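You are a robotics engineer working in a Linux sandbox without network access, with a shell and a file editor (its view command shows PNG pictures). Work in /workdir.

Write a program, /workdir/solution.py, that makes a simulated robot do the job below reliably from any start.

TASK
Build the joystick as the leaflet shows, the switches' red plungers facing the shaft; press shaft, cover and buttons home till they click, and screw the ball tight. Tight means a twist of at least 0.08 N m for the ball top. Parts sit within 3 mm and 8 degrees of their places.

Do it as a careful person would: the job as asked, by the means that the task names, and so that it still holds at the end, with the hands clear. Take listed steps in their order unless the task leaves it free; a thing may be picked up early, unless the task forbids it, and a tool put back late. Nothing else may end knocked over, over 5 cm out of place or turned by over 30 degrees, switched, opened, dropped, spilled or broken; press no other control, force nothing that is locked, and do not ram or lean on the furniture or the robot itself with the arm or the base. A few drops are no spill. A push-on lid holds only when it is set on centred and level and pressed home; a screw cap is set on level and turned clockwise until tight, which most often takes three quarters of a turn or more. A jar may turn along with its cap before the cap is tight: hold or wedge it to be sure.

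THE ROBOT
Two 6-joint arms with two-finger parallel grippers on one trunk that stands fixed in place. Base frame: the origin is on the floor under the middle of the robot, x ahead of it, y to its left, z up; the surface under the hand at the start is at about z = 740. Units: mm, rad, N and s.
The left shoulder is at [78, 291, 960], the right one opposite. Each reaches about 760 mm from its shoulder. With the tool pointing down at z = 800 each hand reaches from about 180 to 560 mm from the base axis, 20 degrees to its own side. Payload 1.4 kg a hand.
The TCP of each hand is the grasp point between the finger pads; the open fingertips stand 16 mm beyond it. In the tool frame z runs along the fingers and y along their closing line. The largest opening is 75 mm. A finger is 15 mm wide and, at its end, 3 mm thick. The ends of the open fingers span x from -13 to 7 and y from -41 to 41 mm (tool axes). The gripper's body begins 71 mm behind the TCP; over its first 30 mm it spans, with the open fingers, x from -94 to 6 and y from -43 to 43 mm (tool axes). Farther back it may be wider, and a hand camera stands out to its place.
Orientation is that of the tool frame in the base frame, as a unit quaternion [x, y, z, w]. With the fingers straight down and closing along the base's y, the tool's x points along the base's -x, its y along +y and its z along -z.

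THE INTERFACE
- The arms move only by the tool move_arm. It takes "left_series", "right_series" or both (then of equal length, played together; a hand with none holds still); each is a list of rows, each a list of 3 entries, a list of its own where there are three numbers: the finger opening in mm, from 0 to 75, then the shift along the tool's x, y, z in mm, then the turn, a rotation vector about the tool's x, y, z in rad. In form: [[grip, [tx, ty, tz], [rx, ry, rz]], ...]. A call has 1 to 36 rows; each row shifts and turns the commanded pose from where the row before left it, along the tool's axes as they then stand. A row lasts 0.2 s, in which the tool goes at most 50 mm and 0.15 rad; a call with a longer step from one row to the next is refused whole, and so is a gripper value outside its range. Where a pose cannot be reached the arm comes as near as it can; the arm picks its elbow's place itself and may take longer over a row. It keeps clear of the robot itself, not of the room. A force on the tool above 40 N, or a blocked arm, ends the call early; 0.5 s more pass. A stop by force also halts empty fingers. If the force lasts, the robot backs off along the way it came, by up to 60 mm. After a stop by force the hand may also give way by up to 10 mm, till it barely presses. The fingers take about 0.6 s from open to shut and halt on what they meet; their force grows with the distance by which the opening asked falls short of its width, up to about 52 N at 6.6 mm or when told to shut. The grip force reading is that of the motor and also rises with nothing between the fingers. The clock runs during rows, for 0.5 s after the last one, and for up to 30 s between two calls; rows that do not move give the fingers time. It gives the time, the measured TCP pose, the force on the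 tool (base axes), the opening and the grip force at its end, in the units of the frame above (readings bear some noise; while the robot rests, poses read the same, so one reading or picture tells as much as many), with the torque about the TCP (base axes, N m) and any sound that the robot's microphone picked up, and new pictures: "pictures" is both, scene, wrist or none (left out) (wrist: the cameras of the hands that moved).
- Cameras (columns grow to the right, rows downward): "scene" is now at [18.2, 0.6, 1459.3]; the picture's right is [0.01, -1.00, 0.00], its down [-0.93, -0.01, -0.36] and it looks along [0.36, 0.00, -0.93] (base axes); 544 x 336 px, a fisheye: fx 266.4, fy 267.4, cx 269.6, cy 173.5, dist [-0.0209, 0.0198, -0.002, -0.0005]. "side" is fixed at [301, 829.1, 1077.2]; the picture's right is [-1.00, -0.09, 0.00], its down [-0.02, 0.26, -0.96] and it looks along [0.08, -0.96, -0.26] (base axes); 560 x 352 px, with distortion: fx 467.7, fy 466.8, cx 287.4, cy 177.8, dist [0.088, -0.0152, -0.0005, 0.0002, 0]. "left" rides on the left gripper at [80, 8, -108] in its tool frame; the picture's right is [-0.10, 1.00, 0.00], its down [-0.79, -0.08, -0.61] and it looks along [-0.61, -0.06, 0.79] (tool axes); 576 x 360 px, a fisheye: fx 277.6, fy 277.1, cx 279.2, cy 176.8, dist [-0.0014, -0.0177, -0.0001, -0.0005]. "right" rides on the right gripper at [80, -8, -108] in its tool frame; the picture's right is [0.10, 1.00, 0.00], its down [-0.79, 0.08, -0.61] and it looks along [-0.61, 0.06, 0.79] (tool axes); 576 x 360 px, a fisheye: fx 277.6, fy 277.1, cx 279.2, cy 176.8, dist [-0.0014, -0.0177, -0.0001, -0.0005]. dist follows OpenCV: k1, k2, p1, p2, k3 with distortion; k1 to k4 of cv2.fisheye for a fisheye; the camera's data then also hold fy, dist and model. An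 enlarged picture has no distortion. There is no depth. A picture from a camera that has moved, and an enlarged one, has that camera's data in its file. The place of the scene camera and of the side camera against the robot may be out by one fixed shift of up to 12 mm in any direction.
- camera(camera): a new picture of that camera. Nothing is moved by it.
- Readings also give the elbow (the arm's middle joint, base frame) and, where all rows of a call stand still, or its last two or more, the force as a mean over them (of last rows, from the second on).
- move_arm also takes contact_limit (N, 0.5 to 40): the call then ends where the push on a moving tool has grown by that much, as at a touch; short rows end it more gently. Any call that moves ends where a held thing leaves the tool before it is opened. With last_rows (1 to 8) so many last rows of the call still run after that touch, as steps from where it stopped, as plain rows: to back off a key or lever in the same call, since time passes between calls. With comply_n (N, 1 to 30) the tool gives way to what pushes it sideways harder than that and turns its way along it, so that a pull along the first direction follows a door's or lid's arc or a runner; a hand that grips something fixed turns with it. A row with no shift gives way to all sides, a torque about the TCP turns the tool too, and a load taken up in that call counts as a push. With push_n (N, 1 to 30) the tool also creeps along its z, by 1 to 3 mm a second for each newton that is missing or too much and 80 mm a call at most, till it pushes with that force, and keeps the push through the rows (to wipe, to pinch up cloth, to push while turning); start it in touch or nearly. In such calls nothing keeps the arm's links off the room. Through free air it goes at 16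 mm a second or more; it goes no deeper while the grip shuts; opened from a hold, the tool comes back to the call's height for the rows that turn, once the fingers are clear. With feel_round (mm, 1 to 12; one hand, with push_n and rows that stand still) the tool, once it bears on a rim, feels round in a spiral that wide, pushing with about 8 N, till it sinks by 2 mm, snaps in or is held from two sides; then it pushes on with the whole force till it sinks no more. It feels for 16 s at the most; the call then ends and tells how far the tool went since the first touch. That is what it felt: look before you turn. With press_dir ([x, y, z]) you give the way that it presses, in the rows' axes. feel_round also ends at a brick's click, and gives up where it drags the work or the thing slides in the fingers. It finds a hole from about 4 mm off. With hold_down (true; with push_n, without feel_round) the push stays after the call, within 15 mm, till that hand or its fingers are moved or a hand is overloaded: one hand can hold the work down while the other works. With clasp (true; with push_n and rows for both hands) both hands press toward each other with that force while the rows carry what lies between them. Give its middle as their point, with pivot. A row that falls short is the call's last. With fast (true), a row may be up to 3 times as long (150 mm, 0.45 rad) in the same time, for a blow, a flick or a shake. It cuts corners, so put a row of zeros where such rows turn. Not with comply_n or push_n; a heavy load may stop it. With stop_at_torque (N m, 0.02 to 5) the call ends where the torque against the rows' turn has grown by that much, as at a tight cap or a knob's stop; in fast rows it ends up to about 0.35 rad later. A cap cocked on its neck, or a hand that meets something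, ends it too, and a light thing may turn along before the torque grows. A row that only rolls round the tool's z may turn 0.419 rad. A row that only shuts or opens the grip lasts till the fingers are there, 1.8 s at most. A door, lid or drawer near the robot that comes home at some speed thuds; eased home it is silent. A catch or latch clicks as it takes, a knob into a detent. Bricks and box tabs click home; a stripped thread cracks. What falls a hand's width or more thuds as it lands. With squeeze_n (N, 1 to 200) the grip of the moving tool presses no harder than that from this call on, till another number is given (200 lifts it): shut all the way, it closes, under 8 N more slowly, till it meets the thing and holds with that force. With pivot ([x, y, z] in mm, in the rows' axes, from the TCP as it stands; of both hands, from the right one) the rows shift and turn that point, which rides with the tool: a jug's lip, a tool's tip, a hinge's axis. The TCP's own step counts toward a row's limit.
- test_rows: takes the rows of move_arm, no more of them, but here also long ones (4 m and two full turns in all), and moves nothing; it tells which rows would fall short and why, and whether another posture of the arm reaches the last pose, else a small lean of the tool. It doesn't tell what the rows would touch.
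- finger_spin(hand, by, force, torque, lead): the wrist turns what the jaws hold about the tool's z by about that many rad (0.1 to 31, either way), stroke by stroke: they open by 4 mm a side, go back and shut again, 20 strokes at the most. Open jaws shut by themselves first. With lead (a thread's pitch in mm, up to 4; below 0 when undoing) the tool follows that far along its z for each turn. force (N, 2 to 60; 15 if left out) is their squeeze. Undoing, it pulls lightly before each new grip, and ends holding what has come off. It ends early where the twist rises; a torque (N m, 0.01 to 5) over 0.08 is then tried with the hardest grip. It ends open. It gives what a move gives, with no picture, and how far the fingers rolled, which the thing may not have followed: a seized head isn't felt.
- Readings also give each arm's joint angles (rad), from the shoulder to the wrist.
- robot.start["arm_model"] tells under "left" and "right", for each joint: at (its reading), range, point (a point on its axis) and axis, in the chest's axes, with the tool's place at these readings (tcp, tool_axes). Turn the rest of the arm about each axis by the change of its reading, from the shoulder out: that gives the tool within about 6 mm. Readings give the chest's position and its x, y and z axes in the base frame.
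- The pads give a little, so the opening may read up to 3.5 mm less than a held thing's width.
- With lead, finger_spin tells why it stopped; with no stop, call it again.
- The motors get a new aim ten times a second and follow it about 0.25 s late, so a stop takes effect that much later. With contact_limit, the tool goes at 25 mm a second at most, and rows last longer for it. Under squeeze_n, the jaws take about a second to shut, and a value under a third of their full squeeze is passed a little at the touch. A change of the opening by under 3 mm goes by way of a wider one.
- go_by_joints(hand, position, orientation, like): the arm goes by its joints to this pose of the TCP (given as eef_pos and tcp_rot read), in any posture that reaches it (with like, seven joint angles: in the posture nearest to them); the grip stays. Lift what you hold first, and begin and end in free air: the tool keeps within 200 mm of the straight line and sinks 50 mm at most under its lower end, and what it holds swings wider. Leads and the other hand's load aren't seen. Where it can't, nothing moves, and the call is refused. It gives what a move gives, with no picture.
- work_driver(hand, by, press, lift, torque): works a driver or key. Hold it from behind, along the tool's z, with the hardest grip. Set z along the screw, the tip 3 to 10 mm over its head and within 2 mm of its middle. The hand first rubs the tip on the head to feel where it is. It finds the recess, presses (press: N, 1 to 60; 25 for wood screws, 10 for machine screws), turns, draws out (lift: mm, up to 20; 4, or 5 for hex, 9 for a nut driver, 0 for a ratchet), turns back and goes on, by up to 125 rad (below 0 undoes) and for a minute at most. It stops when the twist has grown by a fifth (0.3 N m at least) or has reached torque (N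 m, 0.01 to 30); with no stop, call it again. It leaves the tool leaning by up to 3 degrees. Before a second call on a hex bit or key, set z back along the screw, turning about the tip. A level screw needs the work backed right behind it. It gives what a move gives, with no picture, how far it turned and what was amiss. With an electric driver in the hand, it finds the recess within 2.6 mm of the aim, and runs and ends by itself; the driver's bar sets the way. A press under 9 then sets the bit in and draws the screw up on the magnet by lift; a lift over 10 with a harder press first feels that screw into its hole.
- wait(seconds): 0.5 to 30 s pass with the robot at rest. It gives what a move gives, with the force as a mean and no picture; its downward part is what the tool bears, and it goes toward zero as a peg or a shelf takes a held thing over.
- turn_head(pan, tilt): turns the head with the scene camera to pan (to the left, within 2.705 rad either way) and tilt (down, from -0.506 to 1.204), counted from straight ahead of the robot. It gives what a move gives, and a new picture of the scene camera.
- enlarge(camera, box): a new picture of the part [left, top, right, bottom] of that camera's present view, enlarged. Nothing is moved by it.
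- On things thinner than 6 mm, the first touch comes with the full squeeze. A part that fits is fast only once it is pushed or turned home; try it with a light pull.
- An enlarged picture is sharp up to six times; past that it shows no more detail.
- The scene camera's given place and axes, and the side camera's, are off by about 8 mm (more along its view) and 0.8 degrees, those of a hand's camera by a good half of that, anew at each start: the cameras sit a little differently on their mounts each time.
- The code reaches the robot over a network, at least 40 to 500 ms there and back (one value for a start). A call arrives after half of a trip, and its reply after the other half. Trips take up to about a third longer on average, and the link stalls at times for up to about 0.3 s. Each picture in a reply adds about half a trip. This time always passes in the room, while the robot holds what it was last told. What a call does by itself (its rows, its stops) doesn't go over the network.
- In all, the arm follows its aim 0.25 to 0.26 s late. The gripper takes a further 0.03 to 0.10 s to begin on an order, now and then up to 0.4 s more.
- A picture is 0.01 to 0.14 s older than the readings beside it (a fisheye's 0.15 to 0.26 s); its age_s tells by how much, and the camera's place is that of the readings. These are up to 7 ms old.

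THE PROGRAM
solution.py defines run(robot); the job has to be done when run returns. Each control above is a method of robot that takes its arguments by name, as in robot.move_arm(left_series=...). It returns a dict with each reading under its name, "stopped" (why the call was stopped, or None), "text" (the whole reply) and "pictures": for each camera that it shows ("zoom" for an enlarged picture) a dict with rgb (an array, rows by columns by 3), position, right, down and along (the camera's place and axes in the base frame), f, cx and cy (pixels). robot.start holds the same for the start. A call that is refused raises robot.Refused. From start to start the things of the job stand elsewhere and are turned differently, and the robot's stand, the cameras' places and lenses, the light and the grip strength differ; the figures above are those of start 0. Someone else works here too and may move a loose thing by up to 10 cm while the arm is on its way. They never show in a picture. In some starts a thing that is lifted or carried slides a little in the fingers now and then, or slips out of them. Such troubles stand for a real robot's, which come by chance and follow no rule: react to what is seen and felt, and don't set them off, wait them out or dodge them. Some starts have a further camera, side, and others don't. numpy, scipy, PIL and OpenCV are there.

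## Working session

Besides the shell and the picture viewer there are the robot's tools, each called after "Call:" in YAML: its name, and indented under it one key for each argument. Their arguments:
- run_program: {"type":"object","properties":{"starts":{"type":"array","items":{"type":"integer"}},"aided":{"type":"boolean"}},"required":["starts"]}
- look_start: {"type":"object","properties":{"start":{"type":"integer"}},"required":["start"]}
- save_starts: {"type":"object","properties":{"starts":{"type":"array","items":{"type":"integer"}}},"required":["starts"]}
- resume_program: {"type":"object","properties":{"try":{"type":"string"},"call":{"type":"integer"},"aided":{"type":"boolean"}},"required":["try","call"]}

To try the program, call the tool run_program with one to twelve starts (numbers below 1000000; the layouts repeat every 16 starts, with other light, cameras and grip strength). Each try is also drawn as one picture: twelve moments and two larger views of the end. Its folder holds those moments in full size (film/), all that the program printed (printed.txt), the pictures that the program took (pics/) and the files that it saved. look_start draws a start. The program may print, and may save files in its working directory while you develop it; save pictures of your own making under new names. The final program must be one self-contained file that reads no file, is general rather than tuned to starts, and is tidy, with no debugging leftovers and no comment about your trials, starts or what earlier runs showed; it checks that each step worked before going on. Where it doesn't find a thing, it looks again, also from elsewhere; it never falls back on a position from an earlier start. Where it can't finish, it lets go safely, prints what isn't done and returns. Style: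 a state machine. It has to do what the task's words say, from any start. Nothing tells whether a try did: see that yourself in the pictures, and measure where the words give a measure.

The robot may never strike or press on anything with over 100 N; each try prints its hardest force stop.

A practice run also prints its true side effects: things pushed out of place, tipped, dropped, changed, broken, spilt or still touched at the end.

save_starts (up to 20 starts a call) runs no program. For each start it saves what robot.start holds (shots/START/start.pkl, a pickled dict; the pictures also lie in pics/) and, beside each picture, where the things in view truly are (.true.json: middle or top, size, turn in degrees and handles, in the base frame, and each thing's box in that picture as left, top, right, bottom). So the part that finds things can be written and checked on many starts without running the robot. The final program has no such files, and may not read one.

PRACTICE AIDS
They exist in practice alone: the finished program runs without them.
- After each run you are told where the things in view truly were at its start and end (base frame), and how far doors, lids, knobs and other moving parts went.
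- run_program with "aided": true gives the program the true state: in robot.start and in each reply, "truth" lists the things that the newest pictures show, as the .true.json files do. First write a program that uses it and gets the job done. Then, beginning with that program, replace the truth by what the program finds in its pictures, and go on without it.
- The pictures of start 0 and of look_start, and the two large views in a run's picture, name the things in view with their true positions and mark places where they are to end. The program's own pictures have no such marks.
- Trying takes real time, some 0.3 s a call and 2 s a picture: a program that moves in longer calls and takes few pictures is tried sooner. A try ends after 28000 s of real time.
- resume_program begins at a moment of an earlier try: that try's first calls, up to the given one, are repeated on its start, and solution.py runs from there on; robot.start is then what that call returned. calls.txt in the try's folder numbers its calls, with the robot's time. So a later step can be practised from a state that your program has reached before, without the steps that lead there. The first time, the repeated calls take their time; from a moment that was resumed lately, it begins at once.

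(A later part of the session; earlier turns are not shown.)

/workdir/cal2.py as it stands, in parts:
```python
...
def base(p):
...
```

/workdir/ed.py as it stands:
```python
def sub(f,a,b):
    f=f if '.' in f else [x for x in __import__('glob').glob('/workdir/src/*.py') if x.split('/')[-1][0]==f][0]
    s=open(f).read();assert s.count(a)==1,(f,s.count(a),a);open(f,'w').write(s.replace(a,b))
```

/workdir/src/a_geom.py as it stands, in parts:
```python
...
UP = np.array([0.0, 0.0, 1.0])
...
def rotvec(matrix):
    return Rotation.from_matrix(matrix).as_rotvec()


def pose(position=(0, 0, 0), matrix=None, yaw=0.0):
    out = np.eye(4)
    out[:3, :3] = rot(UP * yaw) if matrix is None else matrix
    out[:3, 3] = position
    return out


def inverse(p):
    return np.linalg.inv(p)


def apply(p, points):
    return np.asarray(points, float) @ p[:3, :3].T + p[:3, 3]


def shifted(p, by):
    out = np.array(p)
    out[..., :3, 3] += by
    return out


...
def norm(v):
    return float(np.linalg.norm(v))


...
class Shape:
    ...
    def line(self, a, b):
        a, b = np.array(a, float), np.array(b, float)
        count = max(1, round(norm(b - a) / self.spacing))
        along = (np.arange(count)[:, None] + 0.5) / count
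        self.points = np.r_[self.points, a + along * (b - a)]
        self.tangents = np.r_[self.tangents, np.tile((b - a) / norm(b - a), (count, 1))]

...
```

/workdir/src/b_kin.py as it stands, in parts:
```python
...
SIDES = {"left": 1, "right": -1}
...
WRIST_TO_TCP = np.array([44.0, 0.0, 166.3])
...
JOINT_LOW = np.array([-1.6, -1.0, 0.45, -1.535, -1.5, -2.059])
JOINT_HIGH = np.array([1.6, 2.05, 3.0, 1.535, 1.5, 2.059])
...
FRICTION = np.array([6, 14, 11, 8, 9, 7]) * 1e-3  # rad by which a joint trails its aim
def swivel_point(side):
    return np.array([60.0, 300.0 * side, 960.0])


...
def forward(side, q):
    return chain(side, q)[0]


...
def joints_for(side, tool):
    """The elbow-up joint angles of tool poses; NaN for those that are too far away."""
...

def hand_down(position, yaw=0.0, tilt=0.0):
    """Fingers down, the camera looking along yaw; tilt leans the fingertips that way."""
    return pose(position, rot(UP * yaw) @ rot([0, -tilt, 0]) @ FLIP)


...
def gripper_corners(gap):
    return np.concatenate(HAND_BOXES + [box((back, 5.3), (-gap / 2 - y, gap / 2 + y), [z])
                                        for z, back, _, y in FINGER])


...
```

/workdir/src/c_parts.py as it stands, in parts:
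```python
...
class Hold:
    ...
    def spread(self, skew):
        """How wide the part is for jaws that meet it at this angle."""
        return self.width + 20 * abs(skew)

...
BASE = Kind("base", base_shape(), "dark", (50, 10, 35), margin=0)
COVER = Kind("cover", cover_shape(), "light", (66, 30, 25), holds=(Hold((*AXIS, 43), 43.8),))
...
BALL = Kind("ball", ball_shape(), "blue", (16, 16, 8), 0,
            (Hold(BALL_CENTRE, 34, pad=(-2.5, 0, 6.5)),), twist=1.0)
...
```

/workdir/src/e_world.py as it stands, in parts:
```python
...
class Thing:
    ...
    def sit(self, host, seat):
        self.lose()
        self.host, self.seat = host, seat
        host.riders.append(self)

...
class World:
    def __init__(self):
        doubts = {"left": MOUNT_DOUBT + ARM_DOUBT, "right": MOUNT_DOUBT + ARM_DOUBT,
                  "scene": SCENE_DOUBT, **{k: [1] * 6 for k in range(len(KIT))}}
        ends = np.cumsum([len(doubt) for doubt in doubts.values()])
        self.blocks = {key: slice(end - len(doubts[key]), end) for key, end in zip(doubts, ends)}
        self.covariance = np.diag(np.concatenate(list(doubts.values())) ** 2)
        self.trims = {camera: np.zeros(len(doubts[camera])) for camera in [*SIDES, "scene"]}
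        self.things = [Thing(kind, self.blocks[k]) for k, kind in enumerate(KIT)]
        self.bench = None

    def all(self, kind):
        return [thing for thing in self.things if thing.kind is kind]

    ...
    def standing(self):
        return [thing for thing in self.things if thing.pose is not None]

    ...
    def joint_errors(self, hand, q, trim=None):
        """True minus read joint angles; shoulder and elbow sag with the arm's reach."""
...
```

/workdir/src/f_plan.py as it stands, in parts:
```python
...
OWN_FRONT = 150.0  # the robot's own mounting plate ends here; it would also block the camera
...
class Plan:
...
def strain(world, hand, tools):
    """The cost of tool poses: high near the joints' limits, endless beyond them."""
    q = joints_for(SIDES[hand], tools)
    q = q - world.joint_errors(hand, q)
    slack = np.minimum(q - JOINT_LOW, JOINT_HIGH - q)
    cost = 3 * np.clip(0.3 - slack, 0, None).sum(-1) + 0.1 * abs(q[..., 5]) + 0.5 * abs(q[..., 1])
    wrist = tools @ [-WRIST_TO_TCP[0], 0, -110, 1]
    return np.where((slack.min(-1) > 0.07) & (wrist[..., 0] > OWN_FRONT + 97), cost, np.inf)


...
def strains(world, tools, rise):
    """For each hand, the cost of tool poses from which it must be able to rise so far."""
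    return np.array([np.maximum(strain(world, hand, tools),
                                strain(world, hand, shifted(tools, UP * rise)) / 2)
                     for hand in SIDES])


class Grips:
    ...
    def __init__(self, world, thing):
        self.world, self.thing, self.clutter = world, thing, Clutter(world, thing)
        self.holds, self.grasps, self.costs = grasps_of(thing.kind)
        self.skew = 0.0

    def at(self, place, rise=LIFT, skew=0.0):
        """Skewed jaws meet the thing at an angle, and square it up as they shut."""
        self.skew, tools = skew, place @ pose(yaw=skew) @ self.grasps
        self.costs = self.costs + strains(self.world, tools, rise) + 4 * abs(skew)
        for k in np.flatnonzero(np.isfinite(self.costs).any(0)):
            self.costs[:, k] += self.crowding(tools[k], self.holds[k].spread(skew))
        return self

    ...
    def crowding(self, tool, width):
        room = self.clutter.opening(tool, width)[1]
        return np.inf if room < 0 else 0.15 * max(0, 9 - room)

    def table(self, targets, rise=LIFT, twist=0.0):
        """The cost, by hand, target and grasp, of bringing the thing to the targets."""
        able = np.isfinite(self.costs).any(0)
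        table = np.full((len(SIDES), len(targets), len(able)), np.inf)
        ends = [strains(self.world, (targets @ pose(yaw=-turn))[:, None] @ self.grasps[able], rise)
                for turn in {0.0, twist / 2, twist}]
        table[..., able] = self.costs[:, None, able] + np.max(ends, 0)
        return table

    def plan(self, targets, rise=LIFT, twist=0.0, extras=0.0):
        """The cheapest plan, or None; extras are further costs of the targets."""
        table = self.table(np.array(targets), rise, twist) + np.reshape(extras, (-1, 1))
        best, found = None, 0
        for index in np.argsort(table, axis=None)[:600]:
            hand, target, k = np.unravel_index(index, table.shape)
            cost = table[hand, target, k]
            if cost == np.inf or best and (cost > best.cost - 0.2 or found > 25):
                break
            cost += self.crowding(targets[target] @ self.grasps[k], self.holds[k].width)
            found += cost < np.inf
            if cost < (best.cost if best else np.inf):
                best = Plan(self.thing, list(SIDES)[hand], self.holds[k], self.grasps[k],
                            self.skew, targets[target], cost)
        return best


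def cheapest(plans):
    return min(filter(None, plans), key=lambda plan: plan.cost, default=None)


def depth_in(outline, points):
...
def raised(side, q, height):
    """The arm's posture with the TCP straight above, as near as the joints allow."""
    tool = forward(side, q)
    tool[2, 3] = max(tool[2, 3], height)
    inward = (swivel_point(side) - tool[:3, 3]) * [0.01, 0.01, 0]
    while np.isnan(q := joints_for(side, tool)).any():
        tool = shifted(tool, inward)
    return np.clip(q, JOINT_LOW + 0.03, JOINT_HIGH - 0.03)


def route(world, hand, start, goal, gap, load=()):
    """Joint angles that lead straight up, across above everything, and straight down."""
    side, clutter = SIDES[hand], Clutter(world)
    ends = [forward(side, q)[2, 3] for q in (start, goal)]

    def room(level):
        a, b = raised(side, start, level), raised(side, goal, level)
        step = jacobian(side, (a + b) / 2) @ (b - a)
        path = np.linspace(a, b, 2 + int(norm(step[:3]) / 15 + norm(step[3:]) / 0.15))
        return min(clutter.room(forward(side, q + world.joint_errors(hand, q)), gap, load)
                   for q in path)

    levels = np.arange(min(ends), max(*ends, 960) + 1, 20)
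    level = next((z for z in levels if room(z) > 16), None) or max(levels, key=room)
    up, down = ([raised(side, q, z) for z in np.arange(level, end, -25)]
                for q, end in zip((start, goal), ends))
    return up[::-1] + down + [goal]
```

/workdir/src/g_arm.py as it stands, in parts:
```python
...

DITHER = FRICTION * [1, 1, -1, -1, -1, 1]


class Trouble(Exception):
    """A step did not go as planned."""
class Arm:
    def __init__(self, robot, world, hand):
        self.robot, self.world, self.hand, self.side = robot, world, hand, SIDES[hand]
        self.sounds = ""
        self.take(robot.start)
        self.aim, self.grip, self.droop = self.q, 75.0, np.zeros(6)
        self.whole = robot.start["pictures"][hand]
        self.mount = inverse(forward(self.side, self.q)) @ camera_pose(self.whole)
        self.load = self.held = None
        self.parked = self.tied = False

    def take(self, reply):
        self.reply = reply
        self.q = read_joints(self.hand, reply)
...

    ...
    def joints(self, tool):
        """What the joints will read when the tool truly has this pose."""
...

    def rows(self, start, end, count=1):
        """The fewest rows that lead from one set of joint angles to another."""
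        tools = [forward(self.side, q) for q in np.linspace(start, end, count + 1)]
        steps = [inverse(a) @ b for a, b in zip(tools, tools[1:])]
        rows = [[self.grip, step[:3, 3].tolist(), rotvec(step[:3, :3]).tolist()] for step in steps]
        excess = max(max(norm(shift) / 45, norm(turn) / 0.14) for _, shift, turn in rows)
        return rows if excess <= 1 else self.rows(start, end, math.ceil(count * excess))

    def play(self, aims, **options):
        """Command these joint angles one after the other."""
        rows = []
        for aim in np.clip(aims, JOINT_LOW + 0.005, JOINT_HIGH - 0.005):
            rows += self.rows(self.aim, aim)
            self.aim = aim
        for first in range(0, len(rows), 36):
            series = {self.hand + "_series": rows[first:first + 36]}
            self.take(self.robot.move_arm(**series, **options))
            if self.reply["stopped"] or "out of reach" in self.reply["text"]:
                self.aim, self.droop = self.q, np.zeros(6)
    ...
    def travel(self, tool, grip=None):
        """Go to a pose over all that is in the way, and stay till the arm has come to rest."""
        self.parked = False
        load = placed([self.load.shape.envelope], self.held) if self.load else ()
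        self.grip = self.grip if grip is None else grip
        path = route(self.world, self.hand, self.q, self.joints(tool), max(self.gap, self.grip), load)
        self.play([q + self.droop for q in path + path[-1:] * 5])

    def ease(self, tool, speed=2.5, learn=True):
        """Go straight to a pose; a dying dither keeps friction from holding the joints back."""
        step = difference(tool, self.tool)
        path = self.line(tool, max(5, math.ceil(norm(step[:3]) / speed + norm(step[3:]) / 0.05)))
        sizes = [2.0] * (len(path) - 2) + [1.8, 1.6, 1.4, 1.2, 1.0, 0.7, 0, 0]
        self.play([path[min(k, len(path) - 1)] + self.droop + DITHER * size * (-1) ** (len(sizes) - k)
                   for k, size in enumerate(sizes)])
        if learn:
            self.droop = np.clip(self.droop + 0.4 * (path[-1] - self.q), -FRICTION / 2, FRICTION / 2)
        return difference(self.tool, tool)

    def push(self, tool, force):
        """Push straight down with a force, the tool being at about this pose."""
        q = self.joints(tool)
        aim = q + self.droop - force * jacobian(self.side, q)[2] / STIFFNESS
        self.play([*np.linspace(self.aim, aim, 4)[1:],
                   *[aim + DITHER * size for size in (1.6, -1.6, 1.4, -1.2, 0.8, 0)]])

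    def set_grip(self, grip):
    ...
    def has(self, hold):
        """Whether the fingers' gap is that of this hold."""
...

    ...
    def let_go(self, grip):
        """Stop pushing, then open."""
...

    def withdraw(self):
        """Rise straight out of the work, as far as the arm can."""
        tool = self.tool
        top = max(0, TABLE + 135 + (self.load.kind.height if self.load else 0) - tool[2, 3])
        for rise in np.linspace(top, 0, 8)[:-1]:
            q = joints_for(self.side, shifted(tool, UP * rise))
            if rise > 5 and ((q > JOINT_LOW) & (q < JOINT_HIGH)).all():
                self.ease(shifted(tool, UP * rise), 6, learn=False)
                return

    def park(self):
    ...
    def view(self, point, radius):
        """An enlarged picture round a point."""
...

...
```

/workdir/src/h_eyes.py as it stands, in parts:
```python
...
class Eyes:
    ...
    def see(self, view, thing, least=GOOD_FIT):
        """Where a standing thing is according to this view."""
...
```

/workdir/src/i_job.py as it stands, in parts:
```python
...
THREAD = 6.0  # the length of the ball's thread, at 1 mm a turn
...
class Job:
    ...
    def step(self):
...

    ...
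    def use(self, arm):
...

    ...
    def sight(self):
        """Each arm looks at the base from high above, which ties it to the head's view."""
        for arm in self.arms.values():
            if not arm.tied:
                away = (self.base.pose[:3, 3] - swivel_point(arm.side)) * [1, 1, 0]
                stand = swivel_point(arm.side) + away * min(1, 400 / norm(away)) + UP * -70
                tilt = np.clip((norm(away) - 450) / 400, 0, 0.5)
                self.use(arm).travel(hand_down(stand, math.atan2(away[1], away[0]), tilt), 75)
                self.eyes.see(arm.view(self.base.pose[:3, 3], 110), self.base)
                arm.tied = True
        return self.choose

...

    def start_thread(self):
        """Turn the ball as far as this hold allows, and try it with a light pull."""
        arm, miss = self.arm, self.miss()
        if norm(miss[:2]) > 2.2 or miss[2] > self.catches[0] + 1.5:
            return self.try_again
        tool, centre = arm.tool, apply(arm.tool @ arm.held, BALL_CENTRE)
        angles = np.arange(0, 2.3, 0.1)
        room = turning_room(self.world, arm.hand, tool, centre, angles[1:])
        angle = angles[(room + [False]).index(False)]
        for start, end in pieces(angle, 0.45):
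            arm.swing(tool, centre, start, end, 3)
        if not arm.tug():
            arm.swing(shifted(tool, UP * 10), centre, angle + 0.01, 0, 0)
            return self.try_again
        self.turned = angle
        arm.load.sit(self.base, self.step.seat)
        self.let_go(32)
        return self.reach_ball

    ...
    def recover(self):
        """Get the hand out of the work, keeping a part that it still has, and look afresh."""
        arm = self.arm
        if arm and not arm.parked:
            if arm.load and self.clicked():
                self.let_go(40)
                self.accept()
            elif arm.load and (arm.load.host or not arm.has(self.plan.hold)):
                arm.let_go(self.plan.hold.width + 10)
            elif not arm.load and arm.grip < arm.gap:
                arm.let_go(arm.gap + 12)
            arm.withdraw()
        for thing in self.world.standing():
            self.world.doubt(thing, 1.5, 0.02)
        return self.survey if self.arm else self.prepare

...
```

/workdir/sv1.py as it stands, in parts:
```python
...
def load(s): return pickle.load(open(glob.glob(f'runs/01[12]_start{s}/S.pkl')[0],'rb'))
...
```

View /workdir/pics/m3.png

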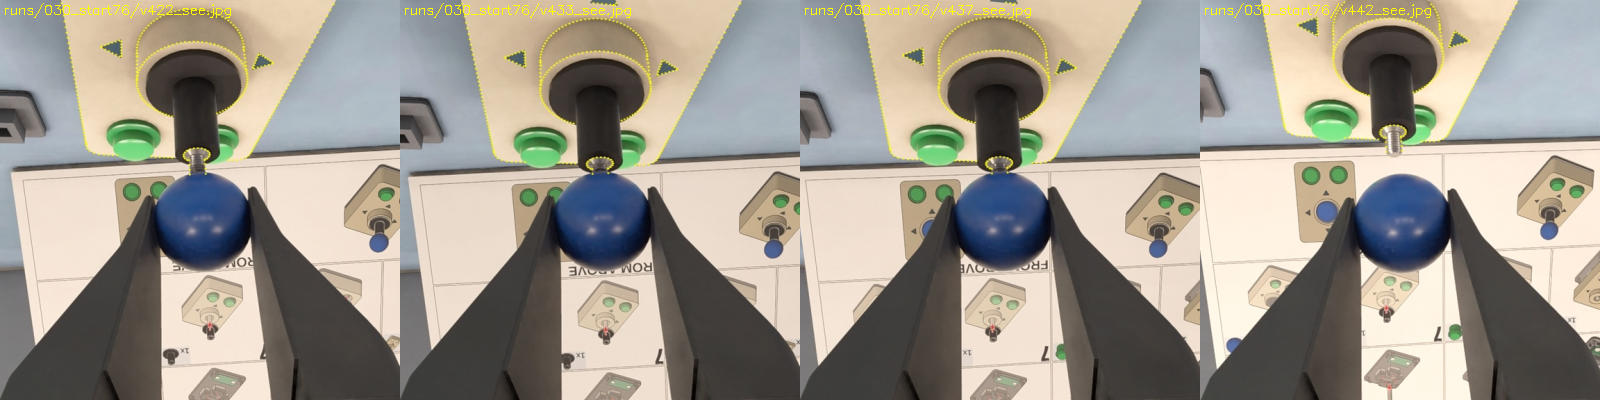

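```bash
cd /workdir && cat > t2.py <<'E'
from ed import sub
sub('g','''DITHER = FRICTION * [1, 1, -1, -1, -1, 1]
''','''# Ways to shake the joints loose; the later ones serve where the robot's body is in the way.
DITHERS = [FRICTION * signs * size for size in (1, 0.6, 0.3, 0)
           for signs in ([1, 1, -1, -1, -1, 1], [-1, 1, -1, -1, 1, -1])]
''')
sub('g','''        self.sounds = ""
''','''        world.arms[hand], self.sounds = self, ""
''')
sub('g','''    def rows(self, start, end, count=1):
        """The fewest rows that lead from one set of joint angles to another."""
        tools = [forward(self.side, q) for q in np.linspace(start, end, count + 1)]
        steps = [inverse(a) @ b for a, b in zip(tools, tools[1:])]
        rows = [[self.grip, step[:3, 3].tolist(), rotvec(step[:3, :3]).tolist()] for step in steps]
        excess = max(max(norm(shift) / 45, norm(turn) / 0.14) for _, shift, turn in rows)
        return rows if excess <= 1 else self.rows(start, end, math.ceil(count * excess))

    def play(self, aims, **options):
        """Command these joint angles one after the other."""
        rows = []
        for aim in np.clip(aims, JOINT_LOW + 0.005, JOINT_HIGH - 0.005):
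            rows += self.rows(self.aim, aim)
            self.aim = aim
        for first in range(0, len(rows), 36):
            series = {self.hand + "_series": rows[first:first + 36]}
            self.take(self.robot.move_arm(**series, **options))
''','''    def leg(self, start, end, stride, count=1):
        """The fewest rows that lead from one set of joint angles to another."""
        tools = [forward(self.side, q) for q in np.linspace(start, end, count + 1)]
        steps = [inverse(a) @ b for a, b in zip(tools, tools[1:])]
        rows = [[self.grip, step[:3, 3].tolist(), rotvec(step[:3, :3]).tolist()] for step in steps]
        excess = max(max(norm(shift) / 45, norm(turn) / 0.14) for _, shift, turn in rows) / stride
        return rows if excess <= 1 else self.leg(start, end, stride, math.ceil(count * excess))

    def rows(self, aims, stride=1):
        aims = [self.aim, *within_limits(aims)]
        return [row for a, b in zip(aims, aims[1:]) for row in self.leg(a, b, stride)]

    def allows(self, aims):
        """Whether the robot will follow these joint angles without meeting its own body."""
        if not any(near_body(forward(self.side, q)) for q in aims):
            return True
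        series = {self.hand + "_series": self.rows(aims, 3)[:36]}
        return "fall short" not in self.robot.test_rows(**series)["text"]

    def confinement(self, tool):
        """The cost of how close the robot's body is to the way down to a pose."""
        if not near_body(tool):
            return 0.0
        for margin, cost in ((14, 0.0), (8, 0.8), (3, 2.0)):
            q = joints_for(self.side, shifted(tool, [-margin, 0, -3]))
            if np.isfinite(q).all():
                q = q - self.world.joint_errors(self.hand, q)
                down = [raised(self.side, q, tool[2, 3] + up) for up in (200, 70, 50, 30, 15, -3)]
                if self.allows([raised(self.side, self.aim, 950), *down]):
                    return cost
        return np.inf

    def play_first(self, choices):
        """Play the first of these ways that the robot allows."""
        for aims in choices:
            if self.allows(aims):
                return self.play(aims)
        raise Trouble("the robot's body is in the way")

    def play(self, aims):
        """Command these joint angles one after the other."""
        rows, self.aim = self.rows(aims), within_limits(aims[-1])
        for first in range(0, len(rows), 36):
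            self.take(self.robot.move_arm(**{self.hand + "_series": rows[first:first + 36]}))
''')
sub('g','''        path = route(self.world, self.hand, self.q, self.joints(tool), max(self.gap, self.grip), load)
        self.play([q + self.droop for q in path + path[-1:] * 5])
''','''        goal, gap = self.joints(tool), max(self.gap, self.grip)
        paths = (route(self.world, self.hand, self.q, goal, gap, load, floor) for floor in (0, 900))
        self.play_first([q + self.droop for q in path + [goal] * 5] for path in paths)
''')
sub('g','''        self.play([path[min(k, len(path) - 1)] + self.droop + DITHER * size * (-1) ** (len(sizes) - k)
                   for k, size in enumerate(sizes)])
''','''        aims = path[np.minimum(range(len(sizes)), len(path) - 1)] + self.droop
        sizes = sizes * (-1.0) ** np.arange(len(sizes), 0, -1)
        self.play_first(aims + np.outer(sizes, dither) for dither in DITHERS)
''')
sub('g','''        self.play([*np.linspace(self.aim, aim, 4)[1:],
                   *[aim + DITHER * size for size in (1.6, -1.6, 1.4, -1.2, 0.8, 0)]])
''','''        self.play_first([*np.linspace(self.aim, aim, 4)[1:],
                         *(aim + np.outer([1.6, -1.6, 1.4, -1.2, 0.8, 0], dither))]
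                        for dither in DITHERS)
''')
sub('g','''        for rise in np.linspace(top, 0, 8)[:-1]:
            q = joints_for(self.side, shifted(tool, UP * rise))
            if rise > 5 and ((q > JOINT_LOW) & (q < JOINT_HIGH)).all():
                self.ease(shifted(tool, UP * rise), 6, learn=False)
                return
''','''        for rise, ahead in product(np.linspace(top, 0, 8)[:-1], (0, 20, 50)):
            above = shifted(tool, [ahead, 0, rise])
            q = joints_for(self.side, above)
            if rise > 5 and (q == within_limits(q)).all() and self.allows(self.line(above, 6)):
                return self.ease(above, 6, learn=False)
''')
sub('b','''def hand_down(''','''def within_limits(q, slack=0.005):
    return np.clip(q, JOINT_LOW + slack, JOINT_HIGH - slack)


def hand_down(''')
sub('f','return np.clip(q, JOINT_LOW + 0.03, JOINT_HIGH - 0.03)','return within_limits(q, 0.03)')
sub('f','def route(world, hand, start, goal, gap, load=()):','def route(world, hand, start, goal, gap, load, floor):')
sub('f','levels = np.arange(min(ends), max(*ends, 960) + 1, 20)','levels = np.arange(max(floor, min(ends)), max(*ends, 960) + 1, 20)')
sub('f','''    wrist = tools @ [-WRIST_TO_TCP[0], 0, -110, 1]
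    return np.where((slack.min(-1) > 0.07) & (wrist[..., 0] > OWN_FRONT + 97), cost, np.inf)
''','''    ahead = (tools @ [-WRIST_TO_TCP[0], 0, -110, 1])[..., 0] - OWN_FRONT
    cost += 0.03 * np.clip(115 - ahead, 0, None)
    return np.where((slack.min(-1) > 0.07) & (ahead > 75), cost, np.inf)


def near_body(tool):
    return tool[2, 3] < 930 and apply(tool, gripper_corners(40))[:, 0].min() < OWN_FRONT + 110
''')
sub('f','''        self.skew = 0.0

''','''        self.skew, self.tools, self.confinements = 0.0, None, {}

''')
sub('f','''        self.skew, tools = skew, place @ pose(yaw=skew) @ self.grasps
        self.costs = self.costs + strains(self.world, tools, rise) + 4 * abs(skew)
        for k in np.flatnonzero(np.isfinite(self.costs).any(0)):
            self.costs[:, k] += self.crowding(tools[k], self.holds[k].spread(skew))
''','''        self.skew, self.tools = skew, place @ pose(yaw=skew) @ self.grasps
        self.costs = self.costs + strains(self.world, self.tools, rise) + 4 * abs(skew)
        for k in np.flatnonzero(np.isfinite(self.costs).any(0)):
            self.costs[:, k] += self.crowding(self.tools[k], self.holds[k].spread(skew))
''')
sub('f','''    def table(self, targets''','''    def confinement(self, arm, k):
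        if self.tools is not None and (arm, k) not in self.confinements:
            self.confinements[arm, k] = arm.confinement(self.tools[k])
        return self.confinements.get((arm, k), 0.0)

    def table(self, targets''')
sub('f','''        best, found = None, 0
        for index in np.argsort(table, axis=None)[:600]:
            hand, target, k = np.unravel_index(index, table.shape)
            cost = table[hand, target, k]
            if cost == np.inf or best and (cost > best.cost - 0.2 or found > 25):
                break
            cost += self.crowding(targets[target] @ self.grasps[k], self.holds[k].width)
            found += cost < np.inf
            if cost < (best.cost if best else np.inf):
                best = Plan(self.thing, list(SIDES)[hand], self.holds[k], self.grasps[k],
                            self.skew, targets[target], cost)
        return best
''','''        best, found = None, 0
        for _ in range(600):
            side, target, k = np.unravel_index(table.argmin(), table.shape)
            cost, table[side, target, k] = table[side, target, k], np.inf
            if cost == np.inf or best and (cost > best.cost - 0.2 or found > 25):
                break
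            arm, tool = self.world.arms[list(SIDES)[side]], targets[target] @ self.grasps[k]
            if self.confinement(arm, k) == np.inf:
                table[side, :, k] = np.inf
                continue
            bar = best.cost if best else np.inf
            cost += self.confinement(arm, k) + self.crowding(tool, self.holds[k].width)
            found += cost < np.inf
            if cost < bar and (cost := cost + arm.confinement(tool)) < bar:
                best = Plan(self.thing, arm.hand, self.holds[k], self.grasps[k], self.skew,
                            targets[target], cost)
        return best
''')
sub('e','''        self.bench = None
''','''        self.arms, self.bench = {}, None
''')
sub('i','''        """Each arm looks at the base from high above, which ties it to the head's view."""
        for arm in self.arms.values():
            if not arm.tied:
                away = (self.base.pose[:3, 3] - swivel_point(arm.side)) * [1, 1, 0]
                stand = swivel_point(arm.side) + away * min(1, 400 / norm(away)) + UP * -70
                tilt = np.clip((norm(away) - 450) / 400, 0, 0.5)
                self.use(arm).travel(hand_down(stand, math.atan2(away[1], away[0]), tilt), 75)
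                self.eyes.see(arm.view(self.base.pose[:3, 3], 110), self.base)
''','''        """Each arm looks at a thing from high above, which ties it to the head's view."""
        for arm in self.arms.values():
            if not arm.tied:
                root = swivel_point(arm.side)
                thing = min((thing for thing in self.world.standing() if not thing.kind.rough),
                            key=lambda thing: abs(norm(thing.pose[:2, 3] - root[:2]) - 380)
                            + {BASE: 0, COVER: 100}.get(thing.kind, 200))
                away = (thing.pose[:3, 3] - root) * [1, 1, 0]
                stand = root + away * min(1, 400 / norm(away)) + UP * -70
                tilt = np.clip((norm(away) - 450) / 400, 0, 0.5)
                self.use(arm).travel(hand_down(stand, math.atan2(away[1], away[0]), tilt), 75)
                self.eyes.see(arm.view(thing.pose[:3, 3], thing.kind.radius + 35), thing)
''')
sub('i','''            elif arm.load and (arm.load.host or not arm.has(self.plan.hold)):
''','''            elif arm.load and arm.load.kind is BALL and self.at_thread():
                arm.load.sit(self.base, self.step.seat)
                self.let_go(32)
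            elif arm.load and (arm.load.host or not arm.has(self.plan.hold)):
''')
sub('i','''    def start_thread(self):
        """Turn the ball as far as this hold allows, and try it with a light pull."""
        arm, miss = self.arm, self.miss()
        if norm(miss[:2]) > 2.2 or miss[2] > self.catches[0] + 1.5:
            return self.try_again
''','''    def at_thread(self):
        miss = self.miss()
        return norm(miss[:2]) < 2.8 and miss[2] < THREAD + 3.5

    def start_thread(self):
        """Turn the ball as far as this hold allows, and try it with a light pull."""
        arm = self.arm
        if not self.at_thread():
            return self.try_again
''')
E
python3 t2.py && cat pl1.py | head -40
```

```text
import sv1
from dev import *
exec(open('hooks.py').read().split('def checkpoint')[0].split('class Counted')[0])
NAMES={'joystick base':BASE,'micro switch':SWITCH,'actuator ring':RING,'dust sleeve':SLEEVE,'joystick cover':COVER,'fire button':BUTTON,'ball top':BALL,'parts holder':HOLDER,'leaflet':LEAFLET,'label feeder':FEEDER}
def world_of(s):
    f=f'/tmp/w{s}.pkl'
    if not os.path.exists(f):
        d=sv1.load(s);w=World();w.the(SHAFT).sit(w.the(HOLDER),SHAFT_IN_HOLDER);pc=top_view(d['tiles']);Survey(w,View('scene',pc,pc.read)).whole()
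        e=np.mean([min([truth_pose(x) for x in d['truth'] if NAMES.get(x['name']) is t.kind],key=lambda T:norm(T[:3,3]-t.pose[:3,3]))[:2,3]-t.pose[:2,3] for t in w.standing() if t.kind.holds],0)
        pickle.dump(([None if t.pose is None else shifted(t.pose,[*e,0]) for t in w.things],w.bench+e.astype(np.float32),d['truth']),open(f,'wb'))
    P,b,tr=pickle.load(open(f,'rb'));w=World();w.the(SHAFT).sit(w.the(HOLDER),SHAFT_IN_HOLDER);w.bench=b
    for t,p in zip(w.things,P):
        if p is None: continue
        c=[truth_pose(x) for x in tr if NAMES.get(x['name']) is t.kind]
        t.pose=min(c,key=lambda T:norm(T[:3,3]-p[:3,3])) if c and t.kind is not LEAFLET else p
    return w
def tilt(p): return round(math.asin(np.clip(-p.grasp[2,0],-1,1)),2)
if __name__=='__main__':
  for s in map(int,sys.argv[1:]):
    w=world_of(s%16+16);base=w.the(BASE);t0=time.time();o=f'{s:2d}'
    if s>=100:
        rg=np.random.default_rng(s)
        for t in w.standing():
            if t.kind.rough: continue
            for _ in range(30):
                old=t.pose;t.pose=nudged(old,np.r_[rg.uniform(-1,1,2)*(15 if t is base else 40),0,0,0,rg.uniform(-1,1)*(0.3 if t is base else 3)])
                P=apply(t.pose,t.shape.skin)
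                if cKDTree(Clutter(w,t).points[:,:2]).query(P[:,:2])[0].min()>18 and 200<t.pose[0,3]<max(old[0,3]+1,600): break
                t.pose=old
    job=Job.__new__(Job);job.world=w;job.base=base;job.steps=leaflet_steps();job.arms={};log=lambda *a:None
    while step:=job.step:
        try: job.choose()
        except Trouble as e:
            o+=f' {step.name[:2]}:NONE';job.loose_parts()[0].sit(base,step.seat);step.done=True;continue
        pl=job.plan
        if pl.relay: o+=f' [{pl.part.kind.name[:2]} {pl.hand[0]}{tilt(pl) or ""} s{pl.skew}]';pl.part.pose=pl.target;step.relays+=1
        else: o+=f' {step.name[:2]}:{pl.hand[0]}{tilt(pl) or ""}({pl.cost:.1f})';pl.part.sit(base,step.seat);step.done=True
    k=best_stroke(w,apply(base.pose,[*AXIS,116]));o+=f' turn {k.hand[0]} {-math.asin(k.first[2,0]):.2f} {k.angle:.1f}'
    print(o,f'{time.time()-t0:.0f}s',flush=True)
```

```bash
cd /workdir; ls; wc -l src/*; cat build.sh
```

```text
__pycache__
an1.py
an2.py
an3.py
an4.py
an5.py
an6.py
an7.py
an8.py
an9.py
b1.py
b2.py
build.sh
bundle.py
cal1.py
cal2.pkl
cal2.py
cal3.pkl
cal3.py
cal4.py
cal5.py
cal6.pkl
cal6.py
cal7.py
cal8.py
cal9.pkl
cal9.py
dev.py
dev0.py
dump.py
ed.py
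exp_a.py
exp_arm.py
go.py
go0.py
hooks.py
kin.py
kin0.py
lib0.py
lib1.py
mont.py
pics
pl1.py
pl2.py
rep.sh
runs
shots
solution.py
src
src_v1
start0
sv1.py
sv2.py
sv3.py
sv4.py
sv5.py
sv6.py
t1.py
t2.py
  238 src/a_geom.py
  124 src/b_kin.py
  178 src/c_parts.py
  261 src/d_vision.py
  274 src/e_world.py
  292 src/f_plan.py
  227 src/g_arm.py
   83 src/h_eyes.py
  490 src/i_job.py
 2167 total
#!/bin/bash
# usage: build.sh [extra files]
cd /workdir; python3 - "$@" <<'P'
import sys,glob
open('solution.py','w').write('\n\n'.join(open(f).read() for f in sorted(glob.glob('src/[a-z]_*.py'))+sys.argv[1:]))
P
python3 -m py_compile solution.py
```

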